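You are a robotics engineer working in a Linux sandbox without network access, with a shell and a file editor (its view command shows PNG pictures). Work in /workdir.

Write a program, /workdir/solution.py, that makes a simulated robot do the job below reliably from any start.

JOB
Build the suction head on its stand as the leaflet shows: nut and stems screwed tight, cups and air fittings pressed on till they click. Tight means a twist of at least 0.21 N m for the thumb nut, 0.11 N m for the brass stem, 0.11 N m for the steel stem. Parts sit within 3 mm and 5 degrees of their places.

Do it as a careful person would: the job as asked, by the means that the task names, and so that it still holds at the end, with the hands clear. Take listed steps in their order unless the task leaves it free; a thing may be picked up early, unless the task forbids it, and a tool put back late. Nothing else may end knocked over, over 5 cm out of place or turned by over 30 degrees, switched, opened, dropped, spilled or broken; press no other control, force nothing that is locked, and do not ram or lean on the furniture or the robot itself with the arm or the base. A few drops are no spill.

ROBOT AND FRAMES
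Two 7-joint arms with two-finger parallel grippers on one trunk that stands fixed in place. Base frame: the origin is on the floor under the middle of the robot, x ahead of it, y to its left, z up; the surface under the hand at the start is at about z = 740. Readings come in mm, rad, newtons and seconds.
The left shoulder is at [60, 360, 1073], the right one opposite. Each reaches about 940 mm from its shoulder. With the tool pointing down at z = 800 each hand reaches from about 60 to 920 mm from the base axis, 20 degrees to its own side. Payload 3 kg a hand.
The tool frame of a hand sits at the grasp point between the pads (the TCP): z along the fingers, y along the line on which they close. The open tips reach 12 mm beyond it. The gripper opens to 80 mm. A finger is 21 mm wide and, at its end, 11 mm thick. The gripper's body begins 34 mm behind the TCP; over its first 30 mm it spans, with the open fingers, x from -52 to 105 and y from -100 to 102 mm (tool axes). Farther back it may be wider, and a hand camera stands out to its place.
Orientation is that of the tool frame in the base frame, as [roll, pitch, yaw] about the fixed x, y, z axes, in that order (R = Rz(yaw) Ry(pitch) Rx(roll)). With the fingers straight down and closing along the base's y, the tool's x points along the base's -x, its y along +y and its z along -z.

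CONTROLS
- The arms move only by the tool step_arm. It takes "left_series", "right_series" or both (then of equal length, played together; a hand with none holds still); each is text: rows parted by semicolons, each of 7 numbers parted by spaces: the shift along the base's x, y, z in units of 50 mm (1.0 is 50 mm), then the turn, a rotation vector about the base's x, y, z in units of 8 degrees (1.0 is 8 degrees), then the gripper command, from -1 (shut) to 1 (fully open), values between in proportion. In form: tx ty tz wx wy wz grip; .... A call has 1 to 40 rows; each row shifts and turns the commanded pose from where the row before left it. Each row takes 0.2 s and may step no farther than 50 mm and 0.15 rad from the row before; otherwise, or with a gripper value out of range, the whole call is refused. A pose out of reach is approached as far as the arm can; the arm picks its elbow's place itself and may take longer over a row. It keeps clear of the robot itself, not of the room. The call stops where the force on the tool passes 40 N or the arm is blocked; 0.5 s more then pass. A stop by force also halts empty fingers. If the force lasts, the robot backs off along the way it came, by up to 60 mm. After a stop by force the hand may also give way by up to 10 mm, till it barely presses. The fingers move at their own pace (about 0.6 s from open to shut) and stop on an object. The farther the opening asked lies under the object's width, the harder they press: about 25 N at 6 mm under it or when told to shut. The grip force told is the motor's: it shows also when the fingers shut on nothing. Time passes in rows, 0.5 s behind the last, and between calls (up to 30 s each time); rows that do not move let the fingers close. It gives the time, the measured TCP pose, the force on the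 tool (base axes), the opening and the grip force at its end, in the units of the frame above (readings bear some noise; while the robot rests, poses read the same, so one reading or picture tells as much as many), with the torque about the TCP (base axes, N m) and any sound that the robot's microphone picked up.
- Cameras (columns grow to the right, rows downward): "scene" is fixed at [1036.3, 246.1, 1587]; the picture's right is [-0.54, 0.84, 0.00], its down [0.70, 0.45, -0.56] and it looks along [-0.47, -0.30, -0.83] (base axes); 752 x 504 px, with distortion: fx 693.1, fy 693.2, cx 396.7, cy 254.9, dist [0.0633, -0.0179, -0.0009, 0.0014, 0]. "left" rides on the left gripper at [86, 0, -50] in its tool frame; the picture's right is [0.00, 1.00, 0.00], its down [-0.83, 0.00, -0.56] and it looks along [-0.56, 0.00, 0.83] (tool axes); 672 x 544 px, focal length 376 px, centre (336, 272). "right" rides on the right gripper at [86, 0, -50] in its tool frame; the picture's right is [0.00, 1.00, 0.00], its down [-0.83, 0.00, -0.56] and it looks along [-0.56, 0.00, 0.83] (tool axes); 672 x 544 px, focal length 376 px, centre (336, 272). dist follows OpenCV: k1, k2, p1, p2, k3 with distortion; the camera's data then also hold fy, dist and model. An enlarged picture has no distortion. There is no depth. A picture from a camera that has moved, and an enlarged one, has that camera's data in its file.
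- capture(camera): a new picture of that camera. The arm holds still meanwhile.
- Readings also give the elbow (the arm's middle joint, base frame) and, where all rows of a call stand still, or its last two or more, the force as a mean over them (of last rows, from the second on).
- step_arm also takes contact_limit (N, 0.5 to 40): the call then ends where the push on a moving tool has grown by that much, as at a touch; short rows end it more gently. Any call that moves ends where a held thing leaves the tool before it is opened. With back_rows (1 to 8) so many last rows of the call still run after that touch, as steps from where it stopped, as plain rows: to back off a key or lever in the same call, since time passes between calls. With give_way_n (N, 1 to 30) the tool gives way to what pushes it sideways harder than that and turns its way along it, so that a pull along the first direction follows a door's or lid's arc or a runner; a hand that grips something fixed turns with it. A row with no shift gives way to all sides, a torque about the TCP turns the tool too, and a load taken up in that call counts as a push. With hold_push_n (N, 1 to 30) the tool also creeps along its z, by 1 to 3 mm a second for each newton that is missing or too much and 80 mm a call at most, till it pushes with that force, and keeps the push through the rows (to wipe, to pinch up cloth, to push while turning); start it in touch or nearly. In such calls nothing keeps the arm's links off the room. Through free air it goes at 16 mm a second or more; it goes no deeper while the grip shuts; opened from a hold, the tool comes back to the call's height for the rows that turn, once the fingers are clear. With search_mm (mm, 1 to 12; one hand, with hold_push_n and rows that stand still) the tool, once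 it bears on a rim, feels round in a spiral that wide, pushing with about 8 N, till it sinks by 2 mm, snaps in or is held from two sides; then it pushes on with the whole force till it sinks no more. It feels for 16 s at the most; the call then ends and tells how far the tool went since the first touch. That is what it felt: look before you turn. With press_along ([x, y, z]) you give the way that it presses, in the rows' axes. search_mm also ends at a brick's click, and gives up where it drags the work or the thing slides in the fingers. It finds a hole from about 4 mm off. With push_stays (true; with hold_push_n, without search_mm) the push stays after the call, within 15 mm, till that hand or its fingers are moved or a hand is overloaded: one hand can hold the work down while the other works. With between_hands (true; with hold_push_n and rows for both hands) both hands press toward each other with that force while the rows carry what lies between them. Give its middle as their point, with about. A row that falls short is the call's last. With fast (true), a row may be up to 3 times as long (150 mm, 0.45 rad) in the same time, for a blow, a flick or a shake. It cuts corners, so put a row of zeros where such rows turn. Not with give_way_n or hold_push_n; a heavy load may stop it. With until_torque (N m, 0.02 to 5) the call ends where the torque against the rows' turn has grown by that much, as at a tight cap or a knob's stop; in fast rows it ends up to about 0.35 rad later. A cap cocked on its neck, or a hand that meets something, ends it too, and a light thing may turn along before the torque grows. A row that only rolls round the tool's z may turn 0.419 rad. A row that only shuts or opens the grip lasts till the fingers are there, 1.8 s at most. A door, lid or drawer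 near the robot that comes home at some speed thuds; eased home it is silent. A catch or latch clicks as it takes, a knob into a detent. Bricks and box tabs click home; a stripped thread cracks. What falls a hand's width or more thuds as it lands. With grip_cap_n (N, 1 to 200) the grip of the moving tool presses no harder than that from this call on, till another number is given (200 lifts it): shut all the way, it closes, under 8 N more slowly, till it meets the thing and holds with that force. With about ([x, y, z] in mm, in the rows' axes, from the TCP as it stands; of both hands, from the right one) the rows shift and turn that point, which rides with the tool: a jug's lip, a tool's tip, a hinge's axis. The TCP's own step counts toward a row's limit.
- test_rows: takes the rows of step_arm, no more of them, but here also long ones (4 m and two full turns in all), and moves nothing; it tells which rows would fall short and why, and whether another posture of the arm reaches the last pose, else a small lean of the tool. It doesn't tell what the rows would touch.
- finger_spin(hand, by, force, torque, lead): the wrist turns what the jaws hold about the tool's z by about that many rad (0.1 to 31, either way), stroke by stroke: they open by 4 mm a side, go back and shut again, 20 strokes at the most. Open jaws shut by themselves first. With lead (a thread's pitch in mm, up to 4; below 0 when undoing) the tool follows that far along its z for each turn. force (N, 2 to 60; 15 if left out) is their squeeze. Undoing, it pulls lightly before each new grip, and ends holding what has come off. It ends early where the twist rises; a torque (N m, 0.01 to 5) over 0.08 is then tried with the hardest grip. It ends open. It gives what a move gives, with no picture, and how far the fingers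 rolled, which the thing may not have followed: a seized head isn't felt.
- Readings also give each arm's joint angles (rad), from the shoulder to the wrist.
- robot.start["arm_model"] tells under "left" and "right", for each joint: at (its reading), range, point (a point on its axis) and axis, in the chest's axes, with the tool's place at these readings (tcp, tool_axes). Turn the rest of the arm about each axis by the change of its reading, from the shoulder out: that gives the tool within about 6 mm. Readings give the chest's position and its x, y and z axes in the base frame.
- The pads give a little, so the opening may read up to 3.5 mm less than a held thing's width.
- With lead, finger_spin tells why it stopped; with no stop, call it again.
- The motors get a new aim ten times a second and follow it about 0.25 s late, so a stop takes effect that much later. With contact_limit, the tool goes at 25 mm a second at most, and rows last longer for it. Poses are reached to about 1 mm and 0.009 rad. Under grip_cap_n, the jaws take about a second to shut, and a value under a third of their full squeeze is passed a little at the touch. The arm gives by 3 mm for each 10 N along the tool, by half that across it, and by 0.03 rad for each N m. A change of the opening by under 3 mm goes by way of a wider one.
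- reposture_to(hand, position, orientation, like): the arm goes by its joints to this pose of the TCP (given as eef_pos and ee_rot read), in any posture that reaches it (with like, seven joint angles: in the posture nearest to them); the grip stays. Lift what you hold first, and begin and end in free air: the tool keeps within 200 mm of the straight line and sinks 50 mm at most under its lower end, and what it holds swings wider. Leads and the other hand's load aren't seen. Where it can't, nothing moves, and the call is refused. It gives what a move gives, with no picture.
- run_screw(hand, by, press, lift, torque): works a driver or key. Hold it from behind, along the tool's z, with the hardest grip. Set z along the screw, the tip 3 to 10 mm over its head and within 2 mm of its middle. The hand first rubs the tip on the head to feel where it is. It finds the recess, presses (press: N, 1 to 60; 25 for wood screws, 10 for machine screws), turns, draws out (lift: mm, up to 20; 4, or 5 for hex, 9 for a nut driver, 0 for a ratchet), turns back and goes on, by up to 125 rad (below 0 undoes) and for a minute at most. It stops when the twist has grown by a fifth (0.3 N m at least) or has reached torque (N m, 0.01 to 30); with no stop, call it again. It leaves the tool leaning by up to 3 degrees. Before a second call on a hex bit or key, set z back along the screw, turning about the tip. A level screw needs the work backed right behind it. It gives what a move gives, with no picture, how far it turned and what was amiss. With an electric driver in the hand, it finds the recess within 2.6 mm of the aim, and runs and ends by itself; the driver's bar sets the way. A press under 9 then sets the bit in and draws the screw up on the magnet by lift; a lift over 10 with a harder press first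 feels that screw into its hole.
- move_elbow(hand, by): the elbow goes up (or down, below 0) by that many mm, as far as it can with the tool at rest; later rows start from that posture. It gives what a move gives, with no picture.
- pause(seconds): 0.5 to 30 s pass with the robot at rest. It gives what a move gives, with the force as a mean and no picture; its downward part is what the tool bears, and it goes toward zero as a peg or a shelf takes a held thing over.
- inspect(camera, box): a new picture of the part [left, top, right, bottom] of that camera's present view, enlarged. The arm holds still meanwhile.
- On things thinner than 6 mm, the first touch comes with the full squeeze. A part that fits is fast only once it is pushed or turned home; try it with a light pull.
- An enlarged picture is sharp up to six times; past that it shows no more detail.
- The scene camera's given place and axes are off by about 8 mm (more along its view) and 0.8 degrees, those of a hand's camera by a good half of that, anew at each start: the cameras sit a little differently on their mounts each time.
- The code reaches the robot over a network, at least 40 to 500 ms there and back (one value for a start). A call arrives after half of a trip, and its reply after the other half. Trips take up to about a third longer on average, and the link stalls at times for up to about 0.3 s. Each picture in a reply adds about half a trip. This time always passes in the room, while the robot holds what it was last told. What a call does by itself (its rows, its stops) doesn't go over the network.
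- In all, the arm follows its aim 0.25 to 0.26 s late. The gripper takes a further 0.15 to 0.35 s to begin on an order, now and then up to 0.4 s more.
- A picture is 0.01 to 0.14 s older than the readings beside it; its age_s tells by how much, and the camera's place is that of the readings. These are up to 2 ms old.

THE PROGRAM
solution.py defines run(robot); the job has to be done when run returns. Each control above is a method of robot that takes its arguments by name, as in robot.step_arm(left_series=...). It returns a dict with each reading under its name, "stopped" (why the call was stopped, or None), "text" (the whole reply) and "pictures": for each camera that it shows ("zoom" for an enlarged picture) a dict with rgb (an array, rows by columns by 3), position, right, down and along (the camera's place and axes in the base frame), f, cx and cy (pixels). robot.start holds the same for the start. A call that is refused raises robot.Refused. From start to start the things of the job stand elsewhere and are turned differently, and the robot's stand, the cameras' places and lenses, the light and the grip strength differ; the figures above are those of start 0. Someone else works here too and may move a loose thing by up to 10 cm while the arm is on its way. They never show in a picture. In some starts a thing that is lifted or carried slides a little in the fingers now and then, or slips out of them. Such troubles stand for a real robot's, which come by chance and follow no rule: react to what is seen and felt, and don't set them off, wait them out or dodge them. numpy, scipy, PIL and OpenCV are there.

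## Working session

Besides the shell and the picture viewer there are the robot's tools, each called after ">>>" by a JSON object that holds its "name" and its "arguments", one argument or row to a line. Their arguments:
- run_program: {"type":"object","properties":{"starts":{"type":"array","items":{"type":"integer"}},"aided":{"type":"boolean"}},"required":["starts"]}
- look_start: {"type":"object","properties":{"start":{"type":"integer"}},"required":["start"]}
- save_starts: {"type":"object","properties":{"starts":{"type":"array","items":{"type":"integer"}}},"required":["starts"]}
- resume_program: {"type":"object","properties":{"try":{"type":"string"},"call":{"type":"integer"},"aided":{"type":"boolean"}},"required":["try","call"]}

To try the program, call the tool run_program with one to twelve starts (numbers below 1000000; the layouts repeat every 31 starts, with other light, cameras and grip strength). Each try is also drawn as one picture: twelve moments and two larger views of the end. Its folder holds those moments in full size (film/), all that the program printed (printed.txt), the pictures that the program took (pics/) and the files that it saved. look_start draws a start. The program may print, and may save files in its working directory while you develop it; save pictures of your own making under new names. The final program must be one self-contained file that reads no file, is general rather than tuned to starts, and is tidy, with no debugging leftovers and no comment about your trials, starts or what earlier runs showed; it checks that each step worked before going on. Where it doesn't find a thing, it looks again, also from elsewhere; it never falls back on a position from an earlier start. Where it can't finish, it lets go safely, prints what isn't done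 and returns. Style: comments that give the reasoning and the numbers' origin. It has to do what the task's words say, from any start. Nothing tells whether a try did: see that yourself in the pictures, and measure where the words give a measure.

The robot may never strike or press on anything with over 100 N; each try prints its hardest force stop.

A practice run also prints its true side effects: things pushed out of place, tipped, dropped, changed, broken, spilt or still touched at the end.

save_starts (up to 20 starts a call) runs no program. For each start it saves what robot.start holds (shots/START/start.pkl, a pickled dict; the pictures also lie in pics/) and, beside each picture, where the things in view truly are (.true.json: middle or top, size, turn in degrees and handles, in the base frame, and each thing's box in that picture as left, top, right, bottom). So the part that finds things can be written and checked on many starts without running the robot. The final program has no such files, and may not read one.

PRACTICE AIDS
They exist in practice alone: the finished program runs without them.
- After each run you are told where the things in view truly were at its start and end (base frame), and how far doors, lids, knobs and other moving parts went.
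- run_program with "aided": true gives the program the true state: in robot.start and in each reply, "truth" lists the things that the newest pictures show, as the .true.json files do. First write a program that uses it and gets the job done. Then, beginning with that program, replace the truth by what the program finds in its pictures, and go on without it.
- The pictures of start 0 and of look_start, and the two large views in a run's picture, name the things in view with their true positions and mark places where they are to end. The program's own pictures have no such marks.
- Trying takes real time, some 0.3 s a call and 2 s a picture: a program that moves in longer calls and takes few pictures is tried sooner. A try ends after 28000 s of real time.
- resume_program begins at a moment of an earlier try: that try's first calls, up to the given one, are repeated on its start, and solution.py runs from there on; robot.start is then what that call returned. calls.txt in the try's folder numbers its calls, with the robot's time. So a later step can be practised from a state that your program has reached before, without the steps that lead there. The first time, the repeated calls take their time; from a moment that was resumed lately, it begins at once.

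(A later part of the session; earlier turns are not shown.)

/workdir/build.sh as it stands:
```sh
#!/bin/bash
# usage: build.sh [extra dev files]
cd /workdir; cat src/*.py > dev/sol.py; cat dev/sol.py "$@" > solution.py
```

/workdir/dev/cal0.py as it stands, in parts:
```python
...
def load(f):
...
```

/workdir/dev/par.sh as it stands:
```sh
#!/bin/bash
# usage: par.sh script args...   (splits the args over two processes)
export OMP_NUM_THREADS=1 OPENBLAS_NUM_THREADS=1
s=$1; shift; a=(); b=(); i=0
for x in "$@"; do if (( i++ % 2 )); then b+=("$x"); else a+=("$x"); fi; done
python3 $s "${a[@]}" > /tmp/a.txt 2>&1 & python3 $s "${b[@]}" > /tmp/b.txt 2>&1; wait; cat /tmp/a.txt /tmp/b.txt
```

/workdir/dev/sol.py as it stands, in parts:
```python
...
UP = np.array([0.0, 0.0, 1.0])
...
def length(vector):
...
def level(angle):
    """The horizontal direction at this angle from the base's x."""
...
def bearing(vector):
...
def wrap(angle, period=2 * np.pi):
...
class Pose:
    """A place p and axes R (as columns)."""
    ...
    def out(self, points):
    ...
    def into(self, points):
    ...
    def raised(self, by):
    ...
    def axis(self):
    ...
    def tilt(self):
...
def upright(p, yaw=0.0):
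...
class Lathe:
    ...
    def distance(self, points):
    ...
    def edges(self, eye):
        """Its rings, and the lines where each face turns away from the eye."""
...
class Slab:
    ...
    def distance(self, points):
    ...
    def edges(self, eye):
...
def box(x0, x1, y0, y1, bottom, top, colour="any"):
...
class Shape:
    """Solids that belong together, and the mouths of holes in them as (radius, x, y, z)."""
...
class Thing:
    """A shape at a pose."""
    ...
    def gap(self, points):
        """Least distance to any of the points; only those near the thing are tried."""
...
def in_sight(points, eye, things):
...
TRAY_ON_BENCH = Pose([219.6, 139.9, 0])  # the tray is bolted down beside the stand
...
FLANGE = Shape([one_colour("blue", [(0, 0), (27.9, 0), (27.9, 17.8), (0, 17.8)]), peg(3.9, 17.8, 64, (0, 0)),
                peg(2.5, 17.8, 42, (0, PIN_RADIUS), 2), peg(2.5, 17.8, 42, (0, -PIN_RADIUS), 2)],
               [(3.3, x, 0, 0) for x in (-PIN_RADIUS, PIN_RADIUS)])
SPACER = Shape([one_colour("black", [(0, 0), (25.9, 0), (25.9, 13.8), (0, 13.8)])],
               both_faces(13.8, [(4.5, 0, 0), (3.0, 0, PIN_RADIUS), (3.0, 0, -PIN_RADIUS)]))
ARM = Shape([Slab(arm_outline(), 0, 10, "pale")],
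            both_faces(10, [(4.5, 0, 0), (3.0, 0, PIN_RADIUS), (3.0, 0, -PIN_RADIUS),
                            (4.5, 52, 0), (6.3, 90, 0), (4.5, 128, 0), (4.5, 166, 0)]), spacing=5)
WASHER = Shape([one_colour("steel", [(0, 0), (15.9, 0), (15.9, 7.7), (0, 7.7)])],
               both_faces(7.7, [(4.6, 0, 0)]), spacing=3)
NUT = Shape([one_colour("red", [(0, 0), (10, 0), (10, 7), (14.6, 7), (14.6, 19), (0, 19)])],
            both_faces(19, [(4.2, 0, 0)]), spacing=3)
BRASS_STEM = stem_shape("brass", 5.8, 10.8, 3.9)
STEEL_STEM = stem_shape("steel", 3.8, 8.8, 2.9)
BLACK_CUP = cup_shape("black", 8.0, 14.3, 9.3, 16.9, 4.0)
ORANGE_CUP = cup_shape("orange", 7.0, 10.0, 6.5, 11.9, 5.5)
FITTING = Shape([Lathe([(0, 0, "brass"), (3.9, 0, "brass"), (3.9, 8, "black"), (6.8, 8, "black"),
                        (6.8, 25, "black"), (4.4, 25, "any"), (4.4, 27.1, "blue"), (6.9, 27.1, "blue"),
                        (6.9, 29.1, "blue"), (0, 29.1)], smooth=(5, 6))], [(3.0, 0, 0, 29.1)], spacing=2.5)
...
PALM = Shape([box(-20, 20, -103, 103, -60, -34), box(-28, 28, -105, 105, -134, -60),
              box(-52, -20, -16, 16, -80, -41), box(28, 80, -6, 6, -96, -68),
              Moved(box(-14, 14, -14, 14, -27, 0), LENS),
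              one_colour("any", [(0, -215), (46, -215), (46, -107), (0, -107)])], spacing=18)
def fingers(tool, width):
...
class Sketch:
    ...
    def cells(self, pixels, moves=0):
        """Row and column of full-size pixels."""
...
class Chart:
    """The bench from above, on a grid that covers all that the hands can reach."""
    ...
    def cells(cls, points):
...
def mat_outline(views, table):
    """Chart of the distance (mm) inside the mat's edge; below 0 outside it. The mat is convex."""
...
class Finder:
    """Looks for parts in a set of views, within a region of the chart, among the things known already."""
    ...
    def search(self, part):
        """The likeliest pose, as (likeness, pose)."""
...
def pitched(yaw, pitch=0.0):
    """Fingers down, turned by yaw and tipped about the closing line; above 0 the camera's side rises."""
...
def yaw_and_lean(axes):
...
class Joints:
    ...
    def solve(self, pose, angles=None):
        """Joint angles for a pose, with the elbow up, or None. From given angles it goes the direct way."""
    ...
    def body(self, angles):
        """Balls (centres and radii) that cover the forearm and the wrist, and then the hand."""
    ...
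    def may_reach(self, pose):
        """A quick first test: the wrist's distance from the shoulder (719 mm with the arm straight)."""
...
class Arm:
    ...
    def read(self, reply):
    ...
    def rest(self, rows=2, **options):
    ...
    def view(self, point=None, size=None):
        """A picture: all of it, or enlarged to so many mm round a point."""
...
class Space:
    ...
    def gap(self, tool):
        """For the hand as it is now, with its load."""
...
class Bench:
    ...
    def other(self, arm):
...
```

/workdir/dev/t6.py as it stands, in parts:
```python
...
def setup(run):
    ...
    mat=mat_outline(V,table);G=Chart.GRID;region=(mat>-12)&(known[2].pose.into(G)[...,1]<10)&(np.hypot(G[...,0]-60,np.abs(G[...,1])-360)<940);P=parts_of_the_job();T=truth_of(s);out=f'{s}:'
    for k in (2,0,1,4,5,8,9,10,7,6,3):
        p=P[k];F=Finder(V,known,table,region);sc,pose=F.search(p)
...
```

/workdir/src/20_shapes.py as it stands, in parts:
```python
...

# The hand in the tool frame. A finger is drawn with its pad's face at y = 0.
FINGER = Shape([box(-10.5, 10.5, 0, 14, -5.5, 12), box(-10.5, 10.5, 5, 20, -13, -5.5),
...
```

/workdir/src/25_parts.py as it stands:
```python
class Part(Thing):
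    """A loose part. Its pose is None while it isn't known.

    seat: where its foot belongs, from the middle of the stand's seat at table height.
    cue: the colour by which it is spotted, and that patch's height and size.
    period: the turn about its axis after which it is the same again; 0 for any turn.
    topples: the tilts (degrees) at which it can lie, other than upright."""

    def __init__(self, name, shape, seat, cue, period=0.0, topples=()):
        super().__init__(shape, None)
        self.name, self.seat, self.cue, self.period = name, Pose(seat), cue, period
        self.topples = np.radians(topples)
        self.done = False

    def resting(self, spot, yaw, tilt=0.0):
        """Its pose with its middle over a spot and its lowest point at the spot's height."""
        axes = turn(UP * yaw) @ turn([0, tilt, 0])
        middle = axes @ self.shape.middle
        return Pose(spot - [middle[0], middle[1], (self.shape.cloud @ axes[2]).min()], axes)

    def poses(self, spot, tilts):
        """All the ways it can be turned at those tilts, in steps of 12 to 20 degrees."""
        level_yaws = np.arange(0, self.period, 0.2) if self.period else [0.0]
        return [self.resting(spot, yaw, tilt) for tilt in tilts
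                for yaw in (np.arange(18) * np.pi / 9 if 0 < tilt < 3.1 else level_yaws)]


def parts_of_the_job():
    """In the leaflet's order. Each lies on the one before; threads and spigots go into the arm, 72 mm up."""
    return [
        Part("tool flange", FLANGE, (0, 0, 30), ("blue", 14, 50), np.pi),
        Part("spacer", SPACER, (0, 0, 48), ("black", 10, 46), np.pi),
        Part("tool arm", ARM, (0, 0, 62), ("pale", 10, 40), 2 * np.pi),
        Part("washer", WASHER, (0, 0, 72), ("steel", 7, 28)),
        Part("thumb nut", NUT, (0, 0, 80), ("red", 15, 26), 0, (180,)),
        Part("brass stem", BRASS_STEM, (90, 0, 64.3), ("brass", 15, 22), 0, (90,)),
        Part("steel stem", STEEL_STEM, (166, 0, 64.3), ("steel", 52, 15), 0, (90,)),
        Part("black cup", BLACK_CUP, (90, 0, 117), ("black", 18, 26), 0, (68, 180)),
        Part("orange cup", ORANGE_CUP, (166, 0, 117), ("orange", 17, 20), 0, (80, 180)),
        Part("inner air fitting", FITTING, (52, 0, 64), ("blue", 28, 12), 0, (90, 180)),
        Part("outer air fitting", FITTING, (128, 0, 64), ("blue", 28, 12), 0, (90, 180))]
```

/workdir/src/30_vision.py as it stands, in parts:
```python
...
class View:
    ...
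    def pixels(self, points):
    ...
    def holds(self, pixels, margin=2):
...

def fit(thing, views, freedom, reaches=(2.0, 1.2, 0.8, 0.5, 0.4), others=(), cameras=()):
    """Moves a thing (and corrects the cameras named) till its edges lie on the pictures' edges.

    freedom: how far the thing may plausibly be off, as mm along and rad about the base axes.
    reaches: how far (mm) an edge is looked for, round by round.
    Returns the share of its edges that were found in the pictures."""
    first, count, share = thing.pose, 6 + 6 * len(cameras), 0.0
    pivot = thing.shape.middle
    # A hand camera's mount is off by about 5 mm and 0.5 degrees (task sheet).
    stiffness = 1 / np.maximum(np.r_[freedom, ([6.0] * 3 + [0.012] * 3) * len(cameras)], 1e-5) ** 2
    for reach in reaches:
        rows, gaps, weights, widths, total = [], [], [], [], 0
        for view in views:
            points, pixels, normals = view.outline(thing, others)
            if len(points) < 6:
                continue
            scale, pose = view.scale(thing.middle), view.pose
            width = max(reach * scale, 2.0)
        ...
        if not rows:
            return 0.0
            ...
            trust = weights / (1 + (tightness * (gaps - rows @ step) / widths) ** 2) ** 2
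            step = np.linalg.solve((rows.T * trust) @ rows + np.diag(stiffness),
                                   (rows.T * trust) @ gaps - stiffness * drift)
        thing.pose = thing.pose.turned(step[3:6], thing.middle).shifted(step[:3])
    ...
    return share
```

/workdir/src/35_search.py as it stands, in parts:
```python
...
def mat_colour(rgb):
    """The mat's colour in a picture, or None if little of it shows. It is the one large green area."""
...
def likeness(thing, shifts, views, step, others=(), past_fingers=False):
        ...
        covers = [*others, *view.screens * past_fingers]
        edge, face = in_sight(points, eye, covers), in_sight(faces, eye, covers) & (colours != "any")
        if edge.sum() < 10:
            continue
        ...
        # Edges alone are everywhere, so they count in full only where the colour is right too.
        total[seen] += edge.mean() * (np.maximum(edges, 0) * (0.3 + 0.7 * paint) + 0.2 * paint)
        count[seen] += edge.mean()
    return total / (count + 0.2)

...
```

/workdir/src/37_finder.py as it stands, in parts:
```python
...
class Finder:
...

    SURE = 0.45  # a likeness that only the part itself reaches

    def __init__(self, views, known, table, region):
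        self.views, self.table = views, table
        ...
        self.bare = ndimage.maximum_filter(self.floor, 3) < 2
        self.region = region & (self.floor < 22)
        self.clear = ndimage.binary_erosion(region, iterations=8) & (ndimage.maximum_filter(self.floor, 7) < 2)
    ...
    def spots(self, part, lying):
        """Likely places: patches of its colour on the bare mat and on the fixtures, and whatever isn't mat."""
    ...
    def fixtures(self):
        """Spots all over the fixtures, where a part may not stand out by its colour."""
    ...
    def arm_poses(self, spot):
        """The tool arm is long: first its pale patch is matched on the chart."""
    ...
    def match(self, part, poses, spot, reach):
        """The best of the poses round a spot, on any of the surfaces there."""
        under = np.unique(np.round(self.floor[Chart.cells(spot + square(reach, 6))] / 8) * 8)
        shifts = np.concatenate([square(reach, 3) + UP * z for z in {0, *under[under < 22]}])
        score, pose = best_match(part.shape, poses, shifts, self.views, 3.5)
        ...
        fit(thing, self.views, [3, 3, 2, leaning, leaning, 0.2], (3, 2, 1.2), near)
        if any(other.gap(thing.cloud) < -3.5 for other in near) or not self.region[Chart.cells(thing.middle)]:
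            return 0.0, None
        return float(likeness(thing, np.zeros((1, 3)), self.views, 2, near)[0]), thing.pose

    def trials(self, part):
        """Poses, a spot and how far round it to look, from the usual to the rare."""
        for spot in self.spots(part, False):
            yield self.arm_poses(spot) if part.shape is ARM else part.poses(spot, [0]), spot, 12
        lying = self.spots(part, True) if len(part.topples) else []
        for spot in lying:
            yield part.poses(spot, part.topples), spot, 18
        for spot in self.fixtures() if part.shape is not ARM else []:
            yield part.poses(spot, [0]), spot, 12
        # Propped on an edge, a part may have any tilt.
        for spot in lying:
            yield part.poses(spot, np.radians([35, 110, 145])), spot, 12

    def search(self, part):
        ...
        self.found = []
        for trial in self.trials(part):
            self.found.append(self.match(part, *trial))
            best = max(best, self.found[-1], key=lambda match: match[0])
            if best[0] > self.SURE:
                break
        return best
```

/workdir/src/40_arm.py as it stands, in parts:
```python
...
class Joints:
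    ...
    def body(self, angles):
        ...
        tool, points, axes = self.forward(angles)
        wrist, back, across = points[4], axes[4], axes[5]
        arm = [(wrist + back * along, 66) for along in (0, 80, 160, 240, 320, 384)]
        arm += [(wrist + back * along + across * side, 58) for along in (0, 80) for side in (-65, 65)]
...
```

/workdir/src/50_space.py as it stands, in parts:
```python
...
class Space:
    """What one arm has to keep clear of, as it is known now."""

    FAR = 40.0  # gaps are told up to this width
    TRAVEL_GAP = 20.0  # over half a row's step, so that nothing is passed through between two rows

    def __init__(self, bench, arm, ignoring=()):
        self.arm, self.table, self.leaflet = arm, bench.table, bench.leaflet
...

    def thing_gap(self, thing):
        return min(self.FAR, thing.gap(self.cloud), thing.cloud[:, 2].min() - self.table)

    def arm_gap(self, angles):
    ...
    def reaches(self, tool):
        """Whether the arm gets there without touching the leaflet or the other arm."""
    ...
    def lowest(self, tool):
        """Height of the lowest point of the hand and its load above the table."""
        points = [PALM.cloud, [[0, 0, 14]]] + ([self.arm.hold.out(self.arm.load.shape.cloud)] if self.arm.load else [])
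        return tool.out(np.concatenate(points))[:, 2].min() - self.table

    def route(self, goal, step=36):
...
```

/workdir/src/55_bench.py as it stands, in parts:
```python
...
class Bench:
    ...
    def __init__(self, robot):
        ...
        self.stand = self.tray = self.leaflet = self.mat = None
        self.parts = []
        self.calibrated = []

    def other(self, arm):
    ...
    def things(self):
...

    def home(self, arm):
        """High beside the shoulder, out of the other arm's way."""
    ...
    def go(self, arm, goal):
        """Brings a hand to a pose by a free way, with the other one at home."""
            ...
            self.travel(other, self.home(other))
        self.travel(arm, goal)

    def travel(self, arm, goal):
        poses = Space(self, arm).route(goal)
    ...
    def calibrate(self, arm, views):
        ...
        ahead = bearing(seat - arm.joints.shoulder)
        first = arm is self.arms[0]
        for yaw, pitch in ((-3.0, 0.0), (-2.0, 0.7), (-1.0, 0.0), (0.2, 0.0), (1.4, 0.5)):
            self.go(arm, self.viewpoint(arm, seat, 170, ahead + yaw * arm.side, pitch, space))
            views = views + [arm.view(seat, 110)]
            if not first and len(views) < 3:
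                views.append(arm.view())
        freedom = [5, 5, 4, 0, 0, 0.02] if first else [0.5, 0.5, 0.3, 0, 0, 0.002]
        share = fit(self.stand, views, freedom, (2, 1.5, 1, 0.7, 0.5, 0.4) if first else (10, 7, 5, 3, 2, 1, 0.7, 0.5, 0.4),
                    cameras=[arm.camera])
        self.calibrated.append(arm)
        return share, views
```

```bash
cd /workdir && python3 - <<'E'
s=open('src/37_finder.py').read()
s=s.replace("self.floor < 22","self.floor < 19").replace("under < 22","under < 19")
s=s.replace('''        if any(other.gap(thing.cloud) < -3.5 for other in near) or not self.region[Chart.cells(thing.middle)]:
            return 0.0, None
''','''        if not self.possible(thing, near):
            return 0.0, None
''')
s=s.replace('''    def trials(self, part):
        """Poses, a spot and how far round it to look, from the usual to the rare."""
        for spot in self.spots(part, False):
            yield self.arm_poses(spot) if part.shape is ARM else part.poses(spot, [0]), spot, 12
        lying = self.spots(part, True) if len(part.topples) else []
        for spot in lying:
            yield part.poses(spot, part.topples), spot, 18
        for spot in self.fixtures() if part.shape is not ARM else []:
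            yield part.poses(spot, [0]), spot, 12
        # Propped on an edge, a part may have any tilt.
        for spot in lying:
            yield part.poses(spot, np.radians([35, 110, 145])), spot, 12
''','''    def possible(self, thing, near):
        """It neither floats (a washer's height is allowed for, as that may be unseen yet) nor is sunk in anything."""
        cloud = thing.cloud
        gaps = np.min([cloud[:, 2] - self.table] + [other.distance(cloud) for other in near], axis=0)
        twin = any(length(other.middle - thing.middle) < 9 for other in near)
        return -4.2 < gaps.min() < 10 and np.mean(gaps < -3) < 0.05 and not twin and self.region[Chart.cells(thing.middle)]

    def trials(self, part):
        """From the usual to the rare: the likeness that makes a trial needless, poses, a spot and how far round it."""
        for spot in self.spots(part, False):
            yield part.sure, self.arm_poses(spot) if part.shape is ARM else part.poses(spot, [0]), spot, 12
        lying = self.spots(part, True) if len(part.topples) else []
        for spot in lying:
            yield part.sure, part.poses(spot, part.topples), spot, 18
        for spot in self.fixtures() if part.shape is not ARM else []:
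            yield 0.85 * part.sure, part.poses(spot, [0]), spot, 12
        # Propped on an edge, a part may have any tilt.
        for spot in lying:
            yield 0.85 * part.sure, part.poses(spot, np.radians([35, 110, 145])), spot, 12
''')
s=s.replace('''        for trial in self.trials(part):
            self.found.append(self.match(part, *trial))
            best = max(best, self.found[-1], key=lambda match: match[0])
            if best[0] > self.SURE:
                break
''','''        for enough, *trial in self.trials(part):
            if best[0] > enough:
                break
            self.found.append(self.match(part, *trial))
            best = max(best, self.found[-1], key=lambda match: match[0])
''')
s=s.replace('''    SURE = 0.45  # a likeness that only the part itself reaches

''','')
open('src/37_finder.py','w').write(s)
s=open('src/25_parts.py').read()
s=s.replace("seat, cue, period=0.0","seat, cue, sure, period=0.0").replace("        self.topples =","        self.sure, self.topples = sure,")
s=s.replace("    period: the turn","    sure: the likeness that only the part itself reaches; it is lower for parts with faint edges.\n    period: the turn")
for a,b in(('("blue", 14, 50)',.48),('("black", 10, 46)',.48),('("pale", 10, 40)',.48),('("steel", 7, 28)',.52),('("red", 15, 26)',.55),('("brass", 15, 22)',.44),('("steel", 52, 15)',.47),('("black", 18, 26)',.53),('("orange", 17, 20)',.53),('("blue", 28, 12)',.42)):
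    s=s.replace(a,a+f', {b}')
open('src/25_parts.py','w').write(s)
s=open('dev/t6.py').read()
s=s.replace("(2,0,1,4,5,8,9,10,7,6,3)","(2,0,1,4,5,8,7,9,10,6,3)");open('dev/t6.py','w').write(s)
E
./build.sh; timeout 560 dev/par.sh dev/t6.py runs/009_start{5,10,23} runs/010_start{7,29,15}
```

```text
5: tooar 0.61/0.00 toofl 0.60/0.00 spasp 0.56/0.00 thunu 0.66/0.00 brast 0.52/0.00 oracu 0.69/0.00 blacu 0.55/0.00 innfi 0.49/0.49[395.0, -69.0, 745.0][!e48 tilt 0/0] outfi 0.32/0.32[!e668 tilt 112/0] stest 0.50/0.00 waswa 0.64/0.00 24s
23: tooar 0.60/0.00 toofl 0.65/0.00 spasp 0.56/0.00 thunu 0.65/0.00 brast 0.49/0.30 oracu 0.53/0.00 blacu 0.56/0.00 innfi 0.47/0.00 outfi 0.49/0.26 stest 0.49/0.28 waswa 0.39/0.39[641.0, 172.0, 750.0][!e120 tilt 0/0] 28s
29: tooar 0.60/0.00 toofl 0.58/0.00 spasp 0.53/0.22 thunu 0.64/0.00 brast 0.48/0.00 oracu 0.50/0.00 blacu 0.59/0.33[283.0, -22.0, 745.0] innfi 0.48/0.00 outfi 0.52/0.00 stest 0.54/0.30 waswa 0.55/0.00 20s
10: tooar 0.62/0.00 toofl 0.56/0.00 spasp 0.49/0.00 thunu 0.64/0.00 brast 0.45/0.00 oracu 0.65/0.00 blacu 0.58/0.30 innfi 0.44/0.00 outfi 0.48/0.00 stest 0.49/0.00 waswa 0.61/0.00 17s
7: tooar 0.59/0.00 toofl 0.60/0.00 spasp 0.59/0.00 thunu 0.67/0.00 brast 0.38/0.00 oracu 0.66/0.00 blacu 0.58/0.00 innfi 0.44/0.00 outfi 0.41/0.28 stest 0.53/0.00 waswa 0.62/0.00 19s
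15: tooar 0.63/0.00 toofl 0.61/0.00 spasp 0.63/0.00 thunu 0.67/0.00 brast 0.55/0.00 oracu 0.70/0.00 blacu 0.45/0.00 innfi 0.49/0.00 outfi 0.44/0.00 stest 0.57/0.00 waswa 0.58/0.00 15s
```

```bash
cd /workdir && python3 - <<'E'
s=open('src/30_vision.py').read()
s=s.replace("others=(), cameras=()):","others=(), cameras=(), axes=np.eye(3)):")
s=s.replace("as mm along and rad about the base axes.","as mm along and rad about the axes.")
s=s.replace('''    stiffness = 1 / np.maximum(np.r_[freedom, ([6.0] * 3 + [0.012] * 3) * len(cameras)], 1e-5) ** 2
''','''    stiffness = np.diag(1 / np.maximum(np.r_[freedom, ([6.0] * 3 + [0.012] * 3) * len(cameras)], 1e-4) ** 2)
    stiffness[:6, :6] = np.kron(np.eye(2), axes) @ stiffness[:6, :6] @ np.kron(np.eye(2), axes).T
''')
s=s.replace("np.diag(stiffness),","stiffness,").replace("- stiffness * drift","- stiffness @ drift")
open('src/30_vision.py','w').write(s)

s=open('src/35_search.py').read()
s=s.replace('''        edge, face = in_sight(points, eye, covers), in_sight(faces, eye, covers) & (colours != "any")
''','''        edge, face = (in_sight(some, eye, covers) & view.holds(view.pixels(some)) for some in (points, faces))
        face &= colours != "any"
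''')
s=s.replace('''        total[seen] += edge.mean() * (np.maximum(edges, 0) * (0.3 + 0.7 * paint) + 0.2 * paint)
        count[seen] += edge.mean()
''','''        weight = min(1, 0.1 + 1.5 * edge.mean())
        total[seen] += weight * (np.maximum(edges, 0) * (0.3 + 0.7 * paint) + 0.2 * paint)
        count[seen] += weight
''')
open('src/35_search.py','w').write(s)

s=open('src/50_space.py').read()
a=s.index('    def __init__(self, bench');b=s.index('    def thing_gap')
s=s[:a]+'''    def __init__(self, bench, arm, things=None, around=None):
        """The other arm counts as at home, where it is sent first; only an arm on its own way home passes it."""
        self.arm, self.table, self.leaflet = arm, bench.table, bench.leaflet
        self.cloud = np.concatenate([thing.cloud for thing in things or bench.things()])
        if around is not None:
            self.cloud = self.cloud[np.linalg.norm(self.cloud[:, :2] - around[:2], axis=1) < 230]
        other = bench.other(arm)
        self.balls, self.radii, _ = other.joints.body(other.joints.solve(bench.home(other)))

    def hand_gap(self, tool, width):
        """The palm is known less well than the fingers, so it counts as 2 mm larger."""
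        pieces = [(Thing(PALM, Pose()), 2)] + [(finger, 0) for finger in fingers(Pose(), width)]
        gap = min(self.FAR, *((piece.cloud @ tool.R[2]).min() + tool.p[2] - self.table - slack for piece, slack in pieces))
        local = tool.into(self.cloud if gap > 0 else self.cloud[:0])
        local = local[(np.abs(local - [30, 0, -100]) < [115, 135, 145]).all(1)]
        return min(gap, *(piece.gap(local) - slack for piece, slack in pieces)) if len(local) else gap

'''+s[b:]
s=s.replace("return min(self.FAR, thing.gap(self.cloud), thing.cloud[:, 2].min() - self.table)","return min(self.FAR, thing.gap(self.cloud), thing.cloud[:, 2].min() - self.table)")
s=s.replace('FAR = 40.0','FAR = 30.0')
s=s.replace('''        """The other arm counts as at home, where it is sent first; only an arm on its own way home passes it."""
''','''        """The other arm counts as at home: it is sent there before this one moves."""
''')
open('src/50_space.py','w').write(s)

s=open('src/25_parts.py').read()
s=s.replace('''    topples: the tilts (degrees) at which it can lie, other than upright."""

    def __init__(self, name, shape, seat, cue, sure, period=0.0, topples=()):
        super().__init__(shape, None)
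''','''    topples: the tilts (degrees) at which it can lie, other than upright.
    bands: where it can be gripped, best first, as (x, lowest point of the pads on it, width).
    across: it is gripped only with the fingers closing at this angle from its y.
    guide: the number of the part that it goes on or into; None for the stand.
    twist: how tight it is to be screwed (N m). clicks: it is pressed on."""

    def __init__(self, name, shape, seat, cue, sure, bands, guide, period=0.0, topples=(), across=None,
                 twist=None, clicks=False):
        super().__init__(shape, None)
        self.bands, self.guide, self.across, self.twist, self.clicks = bands, guide, across, twist, clicks
''')
a=s.index('    return [\n        Part("tool flange"')
s=s[:a]+'''    fitting = dict(shape=FITTING, cue=("blue", 28, 12), sure=0.42, guide=2, topples=(90, 180), clicks=True,
                   bands=[(0, 17, 13.6), (0, 21, 13.6), (0, 23.5, 13.6), (0, 9, 13.6)])
    return [
        Part("tool flange", FLANGE, (0, 0, 30), ("blue", 14, 50), 0.48, [(0, 26, 7.8), (0, 39, 7.8)], None,
             period=np.pi, across=np.pi / 2),
        Part("spacer", SPACER, (0, 0, 48), ("black", 10, 46), 0.48, [(0, 4.5, 51.8), (0, 7, 51.8)], 0, period=np.pi),
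        Part("tool arm", ARM, (0, 0, 62), ("pale", 10, 40), 0.48, [(67, 1.8, 45), (77, 1.8, 43.5), (57, 1.8, 46.5)], 0,
             period=2 * np.pi, across=0.0),
        Part("washer", WASHER, (0, 0, 72), ("steel", 7, 28), 0.52, [(0, 1.8, 31.8)], 0),
        Part("thumb nut", NUT, (0, 0, 80), ("red", 15, 26), 0.55, [(0, 7.5, 29.2), (0, 11, 29.2)], 0,
             topples=(180,), twist=0.21),
        Part("brass stem", BRASS_STEM, (90, 0, 64.3), ("brass", 15, 22), 0.44, [(0, 19.5, 21.6), (0, 10, 21.6)], 2,
             topples=(90,), twist=0.11),
        Part("steel stem", STEEL_STEM, (166, 0, 64.3), ("steel", 52, 15), 0.47, [(0, 19.5, 17.6), (0, 10, 17.6)], 2,
             topples=(90,), twist=0.11),
        Part("black cup", BLACK_CUP, (90, 0, 117), ("black", 18, 26), 0.53, [(0, 13, 33.8), (0, 18, 33.8)], 5,
             topples=(68, 180), clicks=True),
        Part("orange cup", ORANGE_CUP, (166, 0, 117), ("orange", 17, 20), 0.53, [(0, 13, 23.8), (0, 18, 23.8)], 6,
             topples=(80, 180), clicks=True),
        Part("inner air fitting", seat=(52, 0, 64), **fitting),
        Part("outer air fitting", seat=(128, 0, 64), **fitting)]


'''
open('src/25_parts.py','w').write(s)
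E
cat > src/60_grips.py <<'E'
# ---------------------------------------------------------------------------
# Choosing a grip that is free both where the part is and where it is to go.
# ---------------------------------------------------------------------------

class Grip:
    """The pads on one of a part's bands, the hand tipped about the closing line and set off to one side."""

    def __init__(self, band, pitch, offset, cost):
        self.along, lowest, self.width = band
        self.pitch, self.cost = pitch, cost
        # The part's axis leaves the pad through its end (12 mm from the TCP) or through its side (10.5 mm).
        height = lowest + min(12 / max(abs(np.cos(pitch)), 0.1), 10.5 / max(abs(np.sin(pitch)), 0.1))
        self.local = Pose([offset, 0, height], pitched(0, pitch))

    def tool(self, pose, spin):
        return pose @ upright([self.along, 0, 0], spin) @ self.local

    def suits(self, part):
        """The pads meet the band before anything else of the hand meets the part, and cover enough of it."""
        tool = self.tool(Pose(), part.across or 0.0)
        points = tool.into(part.shape.cloud)
        touching = np.abs(np.abs(points[:, 1]) - self.width / 2) < 1.0
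        under_pads = (np.abs(points[:, 0]) < 8.5) & (points[:, 2] > -4) & (points[:, 2] < 10.5)
        return ((touching & under_pads).sum() >= 2 and PALM.distance(points).min() > 2
                and min(finger.gap(points) for finger in fingers(Pose(), self.width + 2)) > 0)


def grips_for(part, pitches, offsets):
    grips = [Grip(band, pitch, offset, 0.5 * rank + 2.5 * abs(pitch) + 0.12 * abs(offset))
             for (rank, band), pitch, offset in itertools.product(enumerate(part.bands), pitches, offsets)]
    return sorted((grip for grip in grips if grip.suits(part)), key=lambda grip: grip.cost)


class Plan:
    """Which arm takes a part with which grip, turned how about the part's axis at either end, and opened how far."""

    def __init__(self, arm, grip, take, leave, goal):
        self.arm, self.grip, self.goal = arm, grip, goal
        (take_cost, self.spin, self.opening), (leave_cost, self.goal_spin, self.release) = take, leave
        self.cost = grip.cost + take_cost + leave_cost


class Planner:
    HOVER = 50.0  # so far above a grip the camera has the part near the middle of its picture
    SPINS = np.arange(24) * np.pi / 12

    def __init__(self, bench, part, things=None):
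        self.bench, self.part = bench, part
        self.things = [thing for thing in things or bench.things() if thing is not part]
        self.spaces, self.stances = {}, {}

    def spins(self, pose):
        """A part that doesn't stand is gripped with the closing line level."""
        if self.part.across is not None:
            return [self.part.across, self.part.across + np.pi]
        if abs(np.sin(pose.tilt)) < 0.25:
            return self.SPINS
        spin = bearing(pose.R[2])
        return [spin, spin + np.pi]

    def stance(self, arm, grip, pose, spin):
        """(cost, spin, opening) of the hand at the part, coming from above; None where it can't be."""
        tool = grip.tool(pose, spin)
        if tool.axis[2] > -0.3 or not arm.joints.may_reach(tool):
            return None
        key = (arm, id(pose))
        if key not in self.spaces:
            self.spaces[key] = Space(self.bench, arm, self.things, pose.p)
        space, itself = self.spaces[key], Thing(self.part.shape, pose).cloud
        for room, price in ((14, 0), (7, 0.6)):
            opening = grip.width + room
            if space.hand_gap(tool, opening) < 1.2:
                continue
            # The gap to what the part stands on is left aside by counting from 4 mm up.
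            gap = min(space.hand_gap(tool.raised(height), opening) for height in (4, 14, 26, 38, self.HOVER))
            if gap > 1.5 and all(finger.gap(itself) > 1.5 for height in (6, 14, 24)
                                 for finger in fingers(tool.raised(height), opening)):
                # Turned away from the direction of the arm, the wrist has less turn left to it.
                aside = wrap(yaw_and_lean(tool.R)[0] - bearing(tool.p - arm.joints.shoulder) + 0.78 * arm.side)
                return price + 0.4 * max(0, 5.5 - gap) + 0.06 * aside ** 2, spin, opening
        return None

    def reached(self, arm, grip, pose, spin):
        tool, space = grip.tool(pose, spin), self.spaces[arm, id(pose)]
        return space.reaches(tool) and space.reaches(tool.raised(self.HOVER + 30))

    def best_stance(self, arm, grip, pose, spins):
        stances = filter(None, (self.stance(arm, grip, pose, spin) for spin in spins))
        return next((stance for stance in sorted(stances) if self.reached(arm, grip, pose, stance[1])), None)

    def plan(self, grips, goals):
        """The cheapest plan to bring the part to one of the goals, given as (cost, pose); None if there is none."""
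        part, best = self.part, None
        for grip, arm in itertools.product(grips, self.bench.arms):
            toll = self.bench.toll(arm)
            if best and grip.cost + toll >= best.cost - 0.3:
                continue
            # With holes to line up, the turn at the goal follows from the turn at the start.
            for spins in [[spin] for spin in self.spins(part.pose)] if part.period else [self.spins(part.pose)]:
                take = self.best_stance(arm, grip, part.pose, spins)
                for cost, goal in goals if take else ():
                    if best and grip.cost + toll + take[0] + cost >= best.cost:
                        continue
                    turns = take[1] + np.arange(0, 6.2, part.period) if part.period else self.spins(goal)
                    leave = self.best_stance(arm, grip, goal, turns)
                    plan = leave and Plan(arm, grip, (take[0] + toll + cost, *take[1:]), leave, goal)
                    if plan and (not best or plan.cost < best.cost):
                        best = plan
        return best


E
python3 - <<'E'
s=open('/workdir/src/55_bench.py').read()
s=s.replace('''    def home(self, arm):''','''    def toll(self, arm):
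        """What it costs a plan to change arms, and to bring in one whose camera isn't checked yet."""
        return 0.4 * (arm is not self.working) + 0.8 * (arm not in self.calibrated)

    def home(self, arm):''')
s=s.replace("        self.calibrated = []\n","        self.calibrated, self.working = [], self.arms[0]\n")
s=s.replace('''        self.travel(arm, goal)

''','''        self.working = arm
        self.travel(arm, goal)

''')
s=s.replace("self.parts = []","self.parts = parts_of_the_job()")
s=s.replace('''        first = arm is self.arms[0]
''','''        first = arm is self.arms[0]
        arm.order = 80.0
''')
s=s.replace('''            if not first and len(views) < 3:
                views.append(arm.view())
''','''            if not first and len(views) < 4:
                views.append(arm.view())
        if not first:
            arm.camera.cast = np.median([c for c in (mat_colour(view.rgb) for view in views[1:4:2]) if c is not None], axis=0)
''')
s=s.replace('''        self.calibrated.append(arm)
        return share, views
''','''        self.calibrated.append(arm)
        self.table = self.stand.pose.p[2]
        self.tray.pose = self.stand.pose @ TRAY_ON_BENCH
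        return share

    def seat(self, part):
        """Where a part belongs: over the part that guides it, as that really sits."""
        if part.guide is None:
            return self.stand.pose @ part.seat
        guide = self.parts[part.guide]
        yaw = self.stand.pose.yaw + (wrap(guide.pose.yaw - self.stand.pose.yaw, guide.period) if guide.period else 0)
        return upright([*guide.pose.p[:2], self.table], yaw) @ Pose(part.seat.p - guide.seat.p * [1, 1, 0])

    def near(self, thing, within=60):
        """The other things that may cover it in a picture."""
        return [other for other in self.things() if other is not thing and other.gap(thing.cloud[::5]) < within]

    def stand_on_support(self, part):
        """A part that stands has its foot at the height of what is under it, which is known better than pictures tell."""
        if part.pose.tilt < 0.01:
            plumb = part.pose.out(part.shape.middle * [1, 1, 0]) + UP * np.arange(5, -5, -0.1)[:, None]
            solid = np.min([plumb[:, 2] - self.table] + [thing.distance(plumb) for thing in self.near(part, 10)], axis=0) < 0.05
            if solid.any() and not solid[0]:
                part.pose = part.pose.raised(plumb[solid.argmax(), 2] - part.pose.p[2])

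    def survey(self, views, region):
        """Looks for every part whose place isn't known: the plain ones first, so that they are ruled out for the rest."""
        for part in (self.parts[k] for k in (2, 0, 1, 4, 5, 8, 7, 9, 10, 6, 3)):
            if part.pose is None:
                score, pose = Finder(views, self.things(), self.table, region).search(part)
                if score > 0.8 * part.sure:
                    part.pose = pose
                    self.stand_on_support(part)

    def workplace(self):
        """The mat in front of the leaflet, as far as a tipped hand reaches; parts may overhang its edge."""
        shoulders = np.min([np.linalg.norm((Chart.GRID - arm.joints.shoulder)[..., :2], axis=2) for arm in self.arms], axis=0)
        return (self.mat > -12) & (self.leaflet.pose.into(Chart.GRID)[..., 1] < 10) & (shoulders < 940)
''')
open('/workdir/src/55_bench.py','w').write(s)
E
cat > dev/plan1.py <<'E'
from t6 import *
class Rb: pass
def bench_for(run):
    s=int(run.split('start')[1]);r=Rb();r.start=pickle.load(open(f'shots/{s%31}/start.pkl','rb'))
    b=Bench(r);V,known,b.table=setup(run);b.stand,b.tray,b.leaflet=known;b.mat=mat_outline(V,b.table);b.calibrated=[b.arms[0]]
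    f='dev/cache_parts_'+os.path.basename(run)+'.pkl'
    if not os.path.exists(f):
        b.survey(V,b.workplace());pickle.dump([p.pose for p in b.parts],open(f,'wb'))
    for p,q in zip(b.parts,pickle.load(open(f,'rb'))): p.pose=q
    return b
if __name__=='__main__':
  for run in sys.argv[1:]:
    b=bench_for(run);print(run)
    for p in b.parts:
        t=time.time()
        if p.pose is None: print(' ',p.name,'unknown');p.pose=b.seat(p);continue
        G=grips_for(p,[0],[0]) if p.twist else grips_for(p,[0,.15,-.15,.3,-.3,.5],[0,3,-3,6,-6] if p.shape is FITTING else [0])
        goal=b.seat(p)
        pl=Planner(b,p).plan(G,[(0,goal)])
        print(' ',p.name,len(G),p.pose.p.round(),pl and (pl.arm.name,round(pl.cost,2),pl.grip.pitch,pl.grip.local.p,pl.opening-pl.grip.width,pl.release-pl.grip.width,round(yaw_and_lean(pl.grip.tool(p.pose,pl.spin).R)[0],1),round(yaw_and_lean(pl.grip.tool(goal,pl.goal_spin).R)[0],1)),f'{time.time()-t:.1f}s')
        p.pose=goal
E
./build.sh; python3 dev/plan1.py runs/010_start3
```

```text
runs/010_start3
  tool flange 12 [707. -51. 740.] ('left', np.float64(0.01), 0, array([ 0.,  0., 38.]), 14.0, 14.0, -1.2, -1.6) 0.2s
  spacer 12 [721. 124. 740.] ('left', np.float64(0.01), 0, array([ 0. ,  0. , 16.5]), 14.0, 14.0, -1.5, -1.0) 0.7s
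  tool arm 18 [ 841. -137.  740.] None 0.3s
  washer 6 [778.  40. 740.] ('left', np.float64(0.12), 0, array([ 0. ,  0. , 13.8]), 13.999999999999996, 13.999999999999996, -2.6, -1.3) 1.3s
  thumb nut 2 [853. -41. 740.] None 0.0s
  brass stem 1 [ 343. -107.  740.] ('left', np.float64(0.0), 0, array([ 0. ,  0. , 31.5]), 14.0, 14.0, -1.8, -1.3) 1.2s
  steel stem 1 [444. 109. 740.] ('left', np.float64(0.0), 0, array([ 0. ,  0. , 31.5]), 14.0, 14.0, -1.3, -1.3) 1.0s
  black cup 12 [ 462. -173.  740.] ('left', np.float64(0.0), 0, array([ 0.,  0., 25.]), 14.0, 14.0, -1.8, -1.3) 0.8s
  orange cup 12 [ 613. -139.  740.] ('left', np.float64(0.0), 0, array([ 0.,  0., 25.]), 13.999999999999996, 13.999999999999996, -1.6, -1.3) 1.1s
  inner air fitting 120 [616. -27. 740.] ('left', np.float64(0.88), 0.15, array([ 0.   ,  0.   , 29.136]), 14.000000000000002, 14.000000000000002, -1.8, 0.0) 6.3s
  outer air fitting 120 [ 378. -191.  740.] None 117.1s
```

```bash
cd /workdir && python3 - <<'E'
s=open('src/20_shapes.py').read()
a=s.index('# The hand in the tool frame')
s=s[:a]+'''# The hand in the tool frame, as boxes (x0, x1, y0, y1, z0, z1). A finger is drawn with its pad's face at y = 0.
FINGER_BOXES = [(-10.5, 10.5, 0, 14, -5.5, 12), (-10.5, 10.5, 5, 20, -13, -5.5), (-10.5, 10.5, 12, 27, -34, -13)]
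BODY_BOXES = [(-19.5, 19.5, -103, 103, -60, -34), (-28, 28, -105, 105, -134, -60), (-44, 44, -44, 44, -215, -107),
              (-52, -19, -16, 16, -80, -41.5), (28, 80, -6, 6, -96, -68), (74, 112, -14, 14, -81, -43)]
FINGER = Shape([box(*corners) for corners in FINGER_BOXES], spacing=8)
LENS = Pose([86, 0, -50], [[0, -0.8266, -0.5628], [1, 0, 0], [0, -0.5628, 0.8266]])


def fingers(tool, width):
    return [Thing(FINGER, tool @ upright([0, side * width / 2, 0], np.pi * (side < 0))) for side in (1, -1)]


class Hand:
    """The hand's room at one opening. It is the same on both sides of its xz plane, so one finger stands for both."""

    def __init__(self, width):
        spans = np.array(BODY_BOXES + FINGER_BOXES, np.float32).reshape(-1, 3, 2)
        spans[len(BODY_BOXES):, 1] += width / 2
        self.centres, self.halves = spans.mean(2), (spans[..., 1] - spans[..., 0]) / 2

    def gap(self, tool, points, most):
        """From the nearest of the points, told up to the given distance."""
        local = tool.into(points).astype(np.float32)
        local[:, 1] = np.abs(local[:, 1])
        local = local[(local[:, 2] < 12 + most) & (local[:, 1] < 105 + most) & (np.abs(local[:, 0] - 30) < 82 + most)]
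        x, y, z = (np.abs(local[:, k] - self.centres[:, k, None]) - self.halves[:, k, None] for k in range(3))
        deepest = float(np.maximum(np.maximum(x, y), z).min(initial=most))
        if deepest <= 0 or deepest >= most:
            return deepest
        return min(most, float(np.sqrt((np.maximum(x, 0) ** 2 + np.maximum(y, 0) ** 2 + np.maximum(z, 0) ** 2).min())))

    def lowest(self, tool):
        up = tool.R[2] * [1, -np.sign(tool.R[2, 1]), 1]
        return tool.p[2] + float((self.centres @ up - self.halves @ np.abs(up)).min())


'''
open('src/20_shapes.py','w').write(s)
s=open('src/50_space.py').read()
a=s.index('    def hand_gap');b=s.index('    def thing_gap')
s=s[:a]+'''    def hand_gap(self, tool, width, most=FAR):
        hand = Hand(width)
        return min(hand.lowest(tool) - self.table, hand.gap(tool, self.cloud, most))

'''+s[b:]
s=s.replace('''        points = [PALM.cloud, [[0, 0, 14]]] + ([self.arm.hold.out(self.arm.load.shape.cloud)] if self.arm.load else [])
        return tool.out(np.concatenate(points))[:, 2].min() - self.table
''','''        load = [(tool @ self.arm.hold).out(self.arm.load.shape.cloud)[:, 2].min()] if self.arm.load else []
        return min([Hand(self.arm.width).lowest(tool)] + load) - self.table
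''')
open('src/50_space.py','w').write(s)
s=open('src/60_grips.py').read()
s=s.replace('''        return ((touching & under_pads).sum() >= 2 and PALM.distance(points).min() > 2
                and min(finger.gap(points) for finger in fingers(Pose(), self.width + 2)) > 0)
''','''        return (touching & under_pads).sum() >= 2 and Hand(self.width + 4).gap(Pose(), points, 5) > 1
''')
a=s.index('    def stance(');b=s.index('    def plan(')
s=s[:a]+'''    def space(self, arm, pose):
        if (arm, pose) not in self.spaces:
            self.spaces[arm, pose] = Space(self.bench, arm, self.things, pose.p)
        return self.spaces[arm, pose]

    def room(self, space, grip, pose, spin):
        """(cost, opening) of the hand coming down over the part; None where there is no room for it."""
        if (grip, pose, spin) not in self.rooms:
            tool, found = grip.tool(pose, spin), None
            for play, price in ((7, 0.6), (14, 0)):
                opening = grip.width + play
                if space.hand_gap(tool, opening, 2) < 1.2:
                    break
                # The gap to what the part stands on is left aside by counting from 4 mm up.
                gap = min(space.hand_gap(tool.raised(height), opening, 6) for height in (4, 15, 28, self.HOVER))
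                own = min(Hand(opening).gap(tool.raised(height), pose.out(self.part.shape.cloud), 3) for height in (8, 20))
                if gap > 1.2 and own > 1.5:
                    found = min(found or (9, 0), (price + 0.4 * max(0, 5.2 - gap), opening))
            self.rooms[grip, pose, spin] = found
        return self.rooms[grip, pose, spin]

    def best_stance(self, arm, grip, pose, spins):
        """(cost, spin, opening) of the best way for this arm to have the part there; None if there is none."""
        space, choices, best = self.space(arm, pose), [], None
        for spin in spins:
            tool = grip.tool(pose, spin)
            if tool.axis[2] < -0.3 and arm.joints.may_reach(tool):
                # The middle of the wrist's range lies 0.78 rad to the inside of the arm's direction.
                aside = wrap(yaw_and_lean(tool.R)[0] - bearing(tool.p - arm.joints.shoulder) + 0.78 * arm.side)
                choices.append((0.06 * aside ** 2, spin, tool))
        for cost, spin, tool in sorted(choices, key=lambda choice: choice[0]):
            room = None if best and cost >= best[0] else self.room(space, grip, pose, spin)
            if room and (not best or cost + room[0] < best[0]) \\
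                    and space.reaches(tool) and space.reaches(tool.raised(self.HOVER + 30)):
                best = (cost + room[0], spin, room[1])
        return best

'''+s[b:]
s=s.replace("self.spaces, self.stances = {}, {}","self.spaces, self.rooms = {}, {}")
open('src/60_grips.py','w').write(s)
s=open('dev/plan1.py').read()
s=s.replace("[(0,goal)]","[(0,goal)]+([(.5,goal.raised(3)),(1,goal.raised(5))] if p.shape is FITTING else [])").replace("pl.grip.pitch,","pl.grip.pitch,round(pl.goal.p[2]-goal.p[2]),")
open('dev/plan1.py','w').write(s)
E
./build.sh; python3 dev/plan1.py runs/010_start3; cat > /tmp/d.py <<'E'
import sys;sys.path.insert(0,'/workdir/dev')
from plan1 import *
b=bench_for('runs/010_start3');p=b.parts[2]
for q in b.parts[:2]: q.pose=b.seat(q)
g=grips_for(p,[0],[0])[0];P=Planner(b,p);a=b.arms[1]
for pose in (p.pose,b.seat(p)):
  for spin in (0,np.pi):
    t=g.tool(pose,spin);sp=P.space(a,pose);q=a.joints.solve(t)
    print(t.p,a.joints.may_reach(t),q,q is not None and sp.arm_gap(q),P.room(sp,g,pose,spin),sp.hand_gap(t,52))
E
python3 /tmp/d.py
```

```text
runs/010_start3
  tool flange 12 [707. -51. 740.] ('left', np.float64(0.01), 0, 0, array([ 0.,  0., 38.]), 14.0, 14.0, -1.2, -1.6) 0.0s
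  spacer 12 [721. 124. 740.] ('left', np.float64(0.01), 0, 0, array([ 0. ,  0. , 16.5]), 14.0, 14.0, -1.5, -1.0) 0.1s
  tool arm 18 [ 841. -137.  740.] None 0.1s
  washer 6 [778.  40. 740.] ('left', np.float64(0.01), 0, 0, array([ 0. ,  0. , 13.8]), 13.999999999999996, 13.999999999999996, -0.8, -1.3) 0.1s
  thumb nut 2 [853. -41. 740.] None 0.0s
  brass stem 1 [ 343. -107.  740.] ('left', np.float64(0.0), 0, 0, array([ 0. ,  0. , 31.5]), 14.0, 14.0, -1.8, -1.3) 0.0s
  steel stem 1 [444. 109. 740.] ('left', np.float64(0.0), 0, 0, array([ 0. ,  0. , 31.5]), 14.0, 14.0, -1.3, -1.3) 0.0s
  black cup 12 [ 462. -173.  740.] ('left', np.float64(0.0), 0, 0, array([ 0.,  0., 25.]), 14.0, 14.0, -1.8, -1.3) 0.0s
  orange cup 12 [ 613. -139.  740.] ('left', np.float64(0.0), 0, 0, array([ 0.,  0., 25.]), 13.999999999999996, 13.999999999999996, -1.6, -1.3) 0.0s
  inner air fitting 120 [616. -27. 740.] ('left', np.float64(0.45), 0.15, 0, array([ 0.   ,  0.   , 29.136]), 14.000000000000002, 14.000000000000002, -1.8, -0.3) 0.3s
  outer air fitting 120 [ 378. -191.  740.] ('left', np.float64(2.5), -0.15, 3, array([ 3.   ,  0.   , 33.136]), 14.000000000000002, 14.000000000000002, -1.8, 0.0) 8.2s
[ 773.818 -135.075  753.876] True [ 0.276  1.071  0.041  1.22  -0.048  0.851 -2.789] -98.25957614490346 (0.0, 59) 1.7570580407809757
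[ 773.818 -135.075  753.876] True [ 0.276  1.071  0.041  1.22  -0.048  0.851  0.353] -98.2789435419719 (0.0, 59) 1.7570580407809757
[617.059  49.279 815.919] True [ 0.595  0.763  0.044  1.618 -0.044  0.761 -2.483] -60.793743228464564 (0.0, 59) 25.14483070373535
[617.059  49.279 815.919] True [ 0.595  0.763  0.044  1.618 -0.044  0.761  0.659] -60.80387301675387 (0.0, 59) 26.277605056762695
```

```bash
cd /workdir && python3 - <<'E'
s=open('src/40_arm.py').read()
s=s.replace("        wrist, back, across = points[4], axes[4], axes[5]\n","        wrist, back, across = points[4], axes[4] * np.sign(axes[4] @ (points[3] - points[4])), axes[5]\n")
open('src/40_arm.py','w').write(s)
E
./build.sh; cat >> /tmp/d.py <<'E'
print(a.joints.axes,a.joints.low,a.joints.high, a.joints.at)
c,r,n=a.joints.body(q);print(np.c_[c,r,b.leaflet.distance(c)-r])
E
python3 /tmp/d.py
```

```text
[ 773.818 -135.075  753.876] True [ 0.276  1.071  0.041  1.22  -0.048  0.851 -2.789] 48.21574687916235 (0.0, 59) 1.7570580407809757
[ 773.818 -135.075  753.876] True [ 0.276  1.071  0.041  1.22  -0.048  0.851  0.353] 48.21488971237265 (0.0, 59) 1.7570580407809757
[617.059  49.279 815.919] True [ 0.595  0.763  0.044  1.618 -0.044  0.761 -2.483] 216.8660808842318 (0.0, 59) 25.14483070373535
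[617.059  49.279 815.919] True [ 0.595  0.763  0.044  1.618 -0.044  0.761  0.659] 216.86641252866616 (0.0, 59) 26.277605056762695
[[ 0.     0.     1.   ]
 [-0.049  0.999  0.   ]
 [-0.093 -0.004  0.996]
 [-0.103  0.995 -0.005]
 [ 0.824  0.082 -0.561]
 [-0.099  0.995  0.   ]
 [-0.     0.    -1.   ]] [-2.782 -1.648 -2.782  0.72  -2.782 -0.496 -3.568] [2.782 1.648 2.782 2.957 2.782 3.044 1.997] [ 0.049 -0.093  0.054  2.259  0.006  0.975  0.099]
[[ 547.02    -4.963 1023.214   66.     258.599]
 [ 503.389  -38.794 1081.11    66.     253.227]
 [ 459.759  -72.624 1139.005   66.     247.855]
 [ 416.129 -106.454 1196.901   66.     247.977]
 [ 372.498 -140.285 1254.797   66.     262.331]
 [ 337.594 -167.349 1301.113   66.     283.029]
 [ 586.825  -56.349 1023.186   58.     222.238]
 [ 507.214   46.422 1023.242   58.     310.959]
 [ 543.195  -90.18  1081.081   58.     216.866]
 [ 463.583   12.592 1081.138   58.     305.587]
 [ 616.656   48.923 1016.24    52.     319.861]
 [ 616.662   48.899 1066.24    52.     342.539]
 [ 616.669  -16.023  901.21    60.     201.817]
 [ 616.617  113.977  901.271   60.     317.759]
 [ 616.635   49.008  836.24    60.     232.96 ]
 [ 551.642   48.956  891.248   60.     252.855]
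 [ 616.649   48.951  956.24    60.     284.646]]
```

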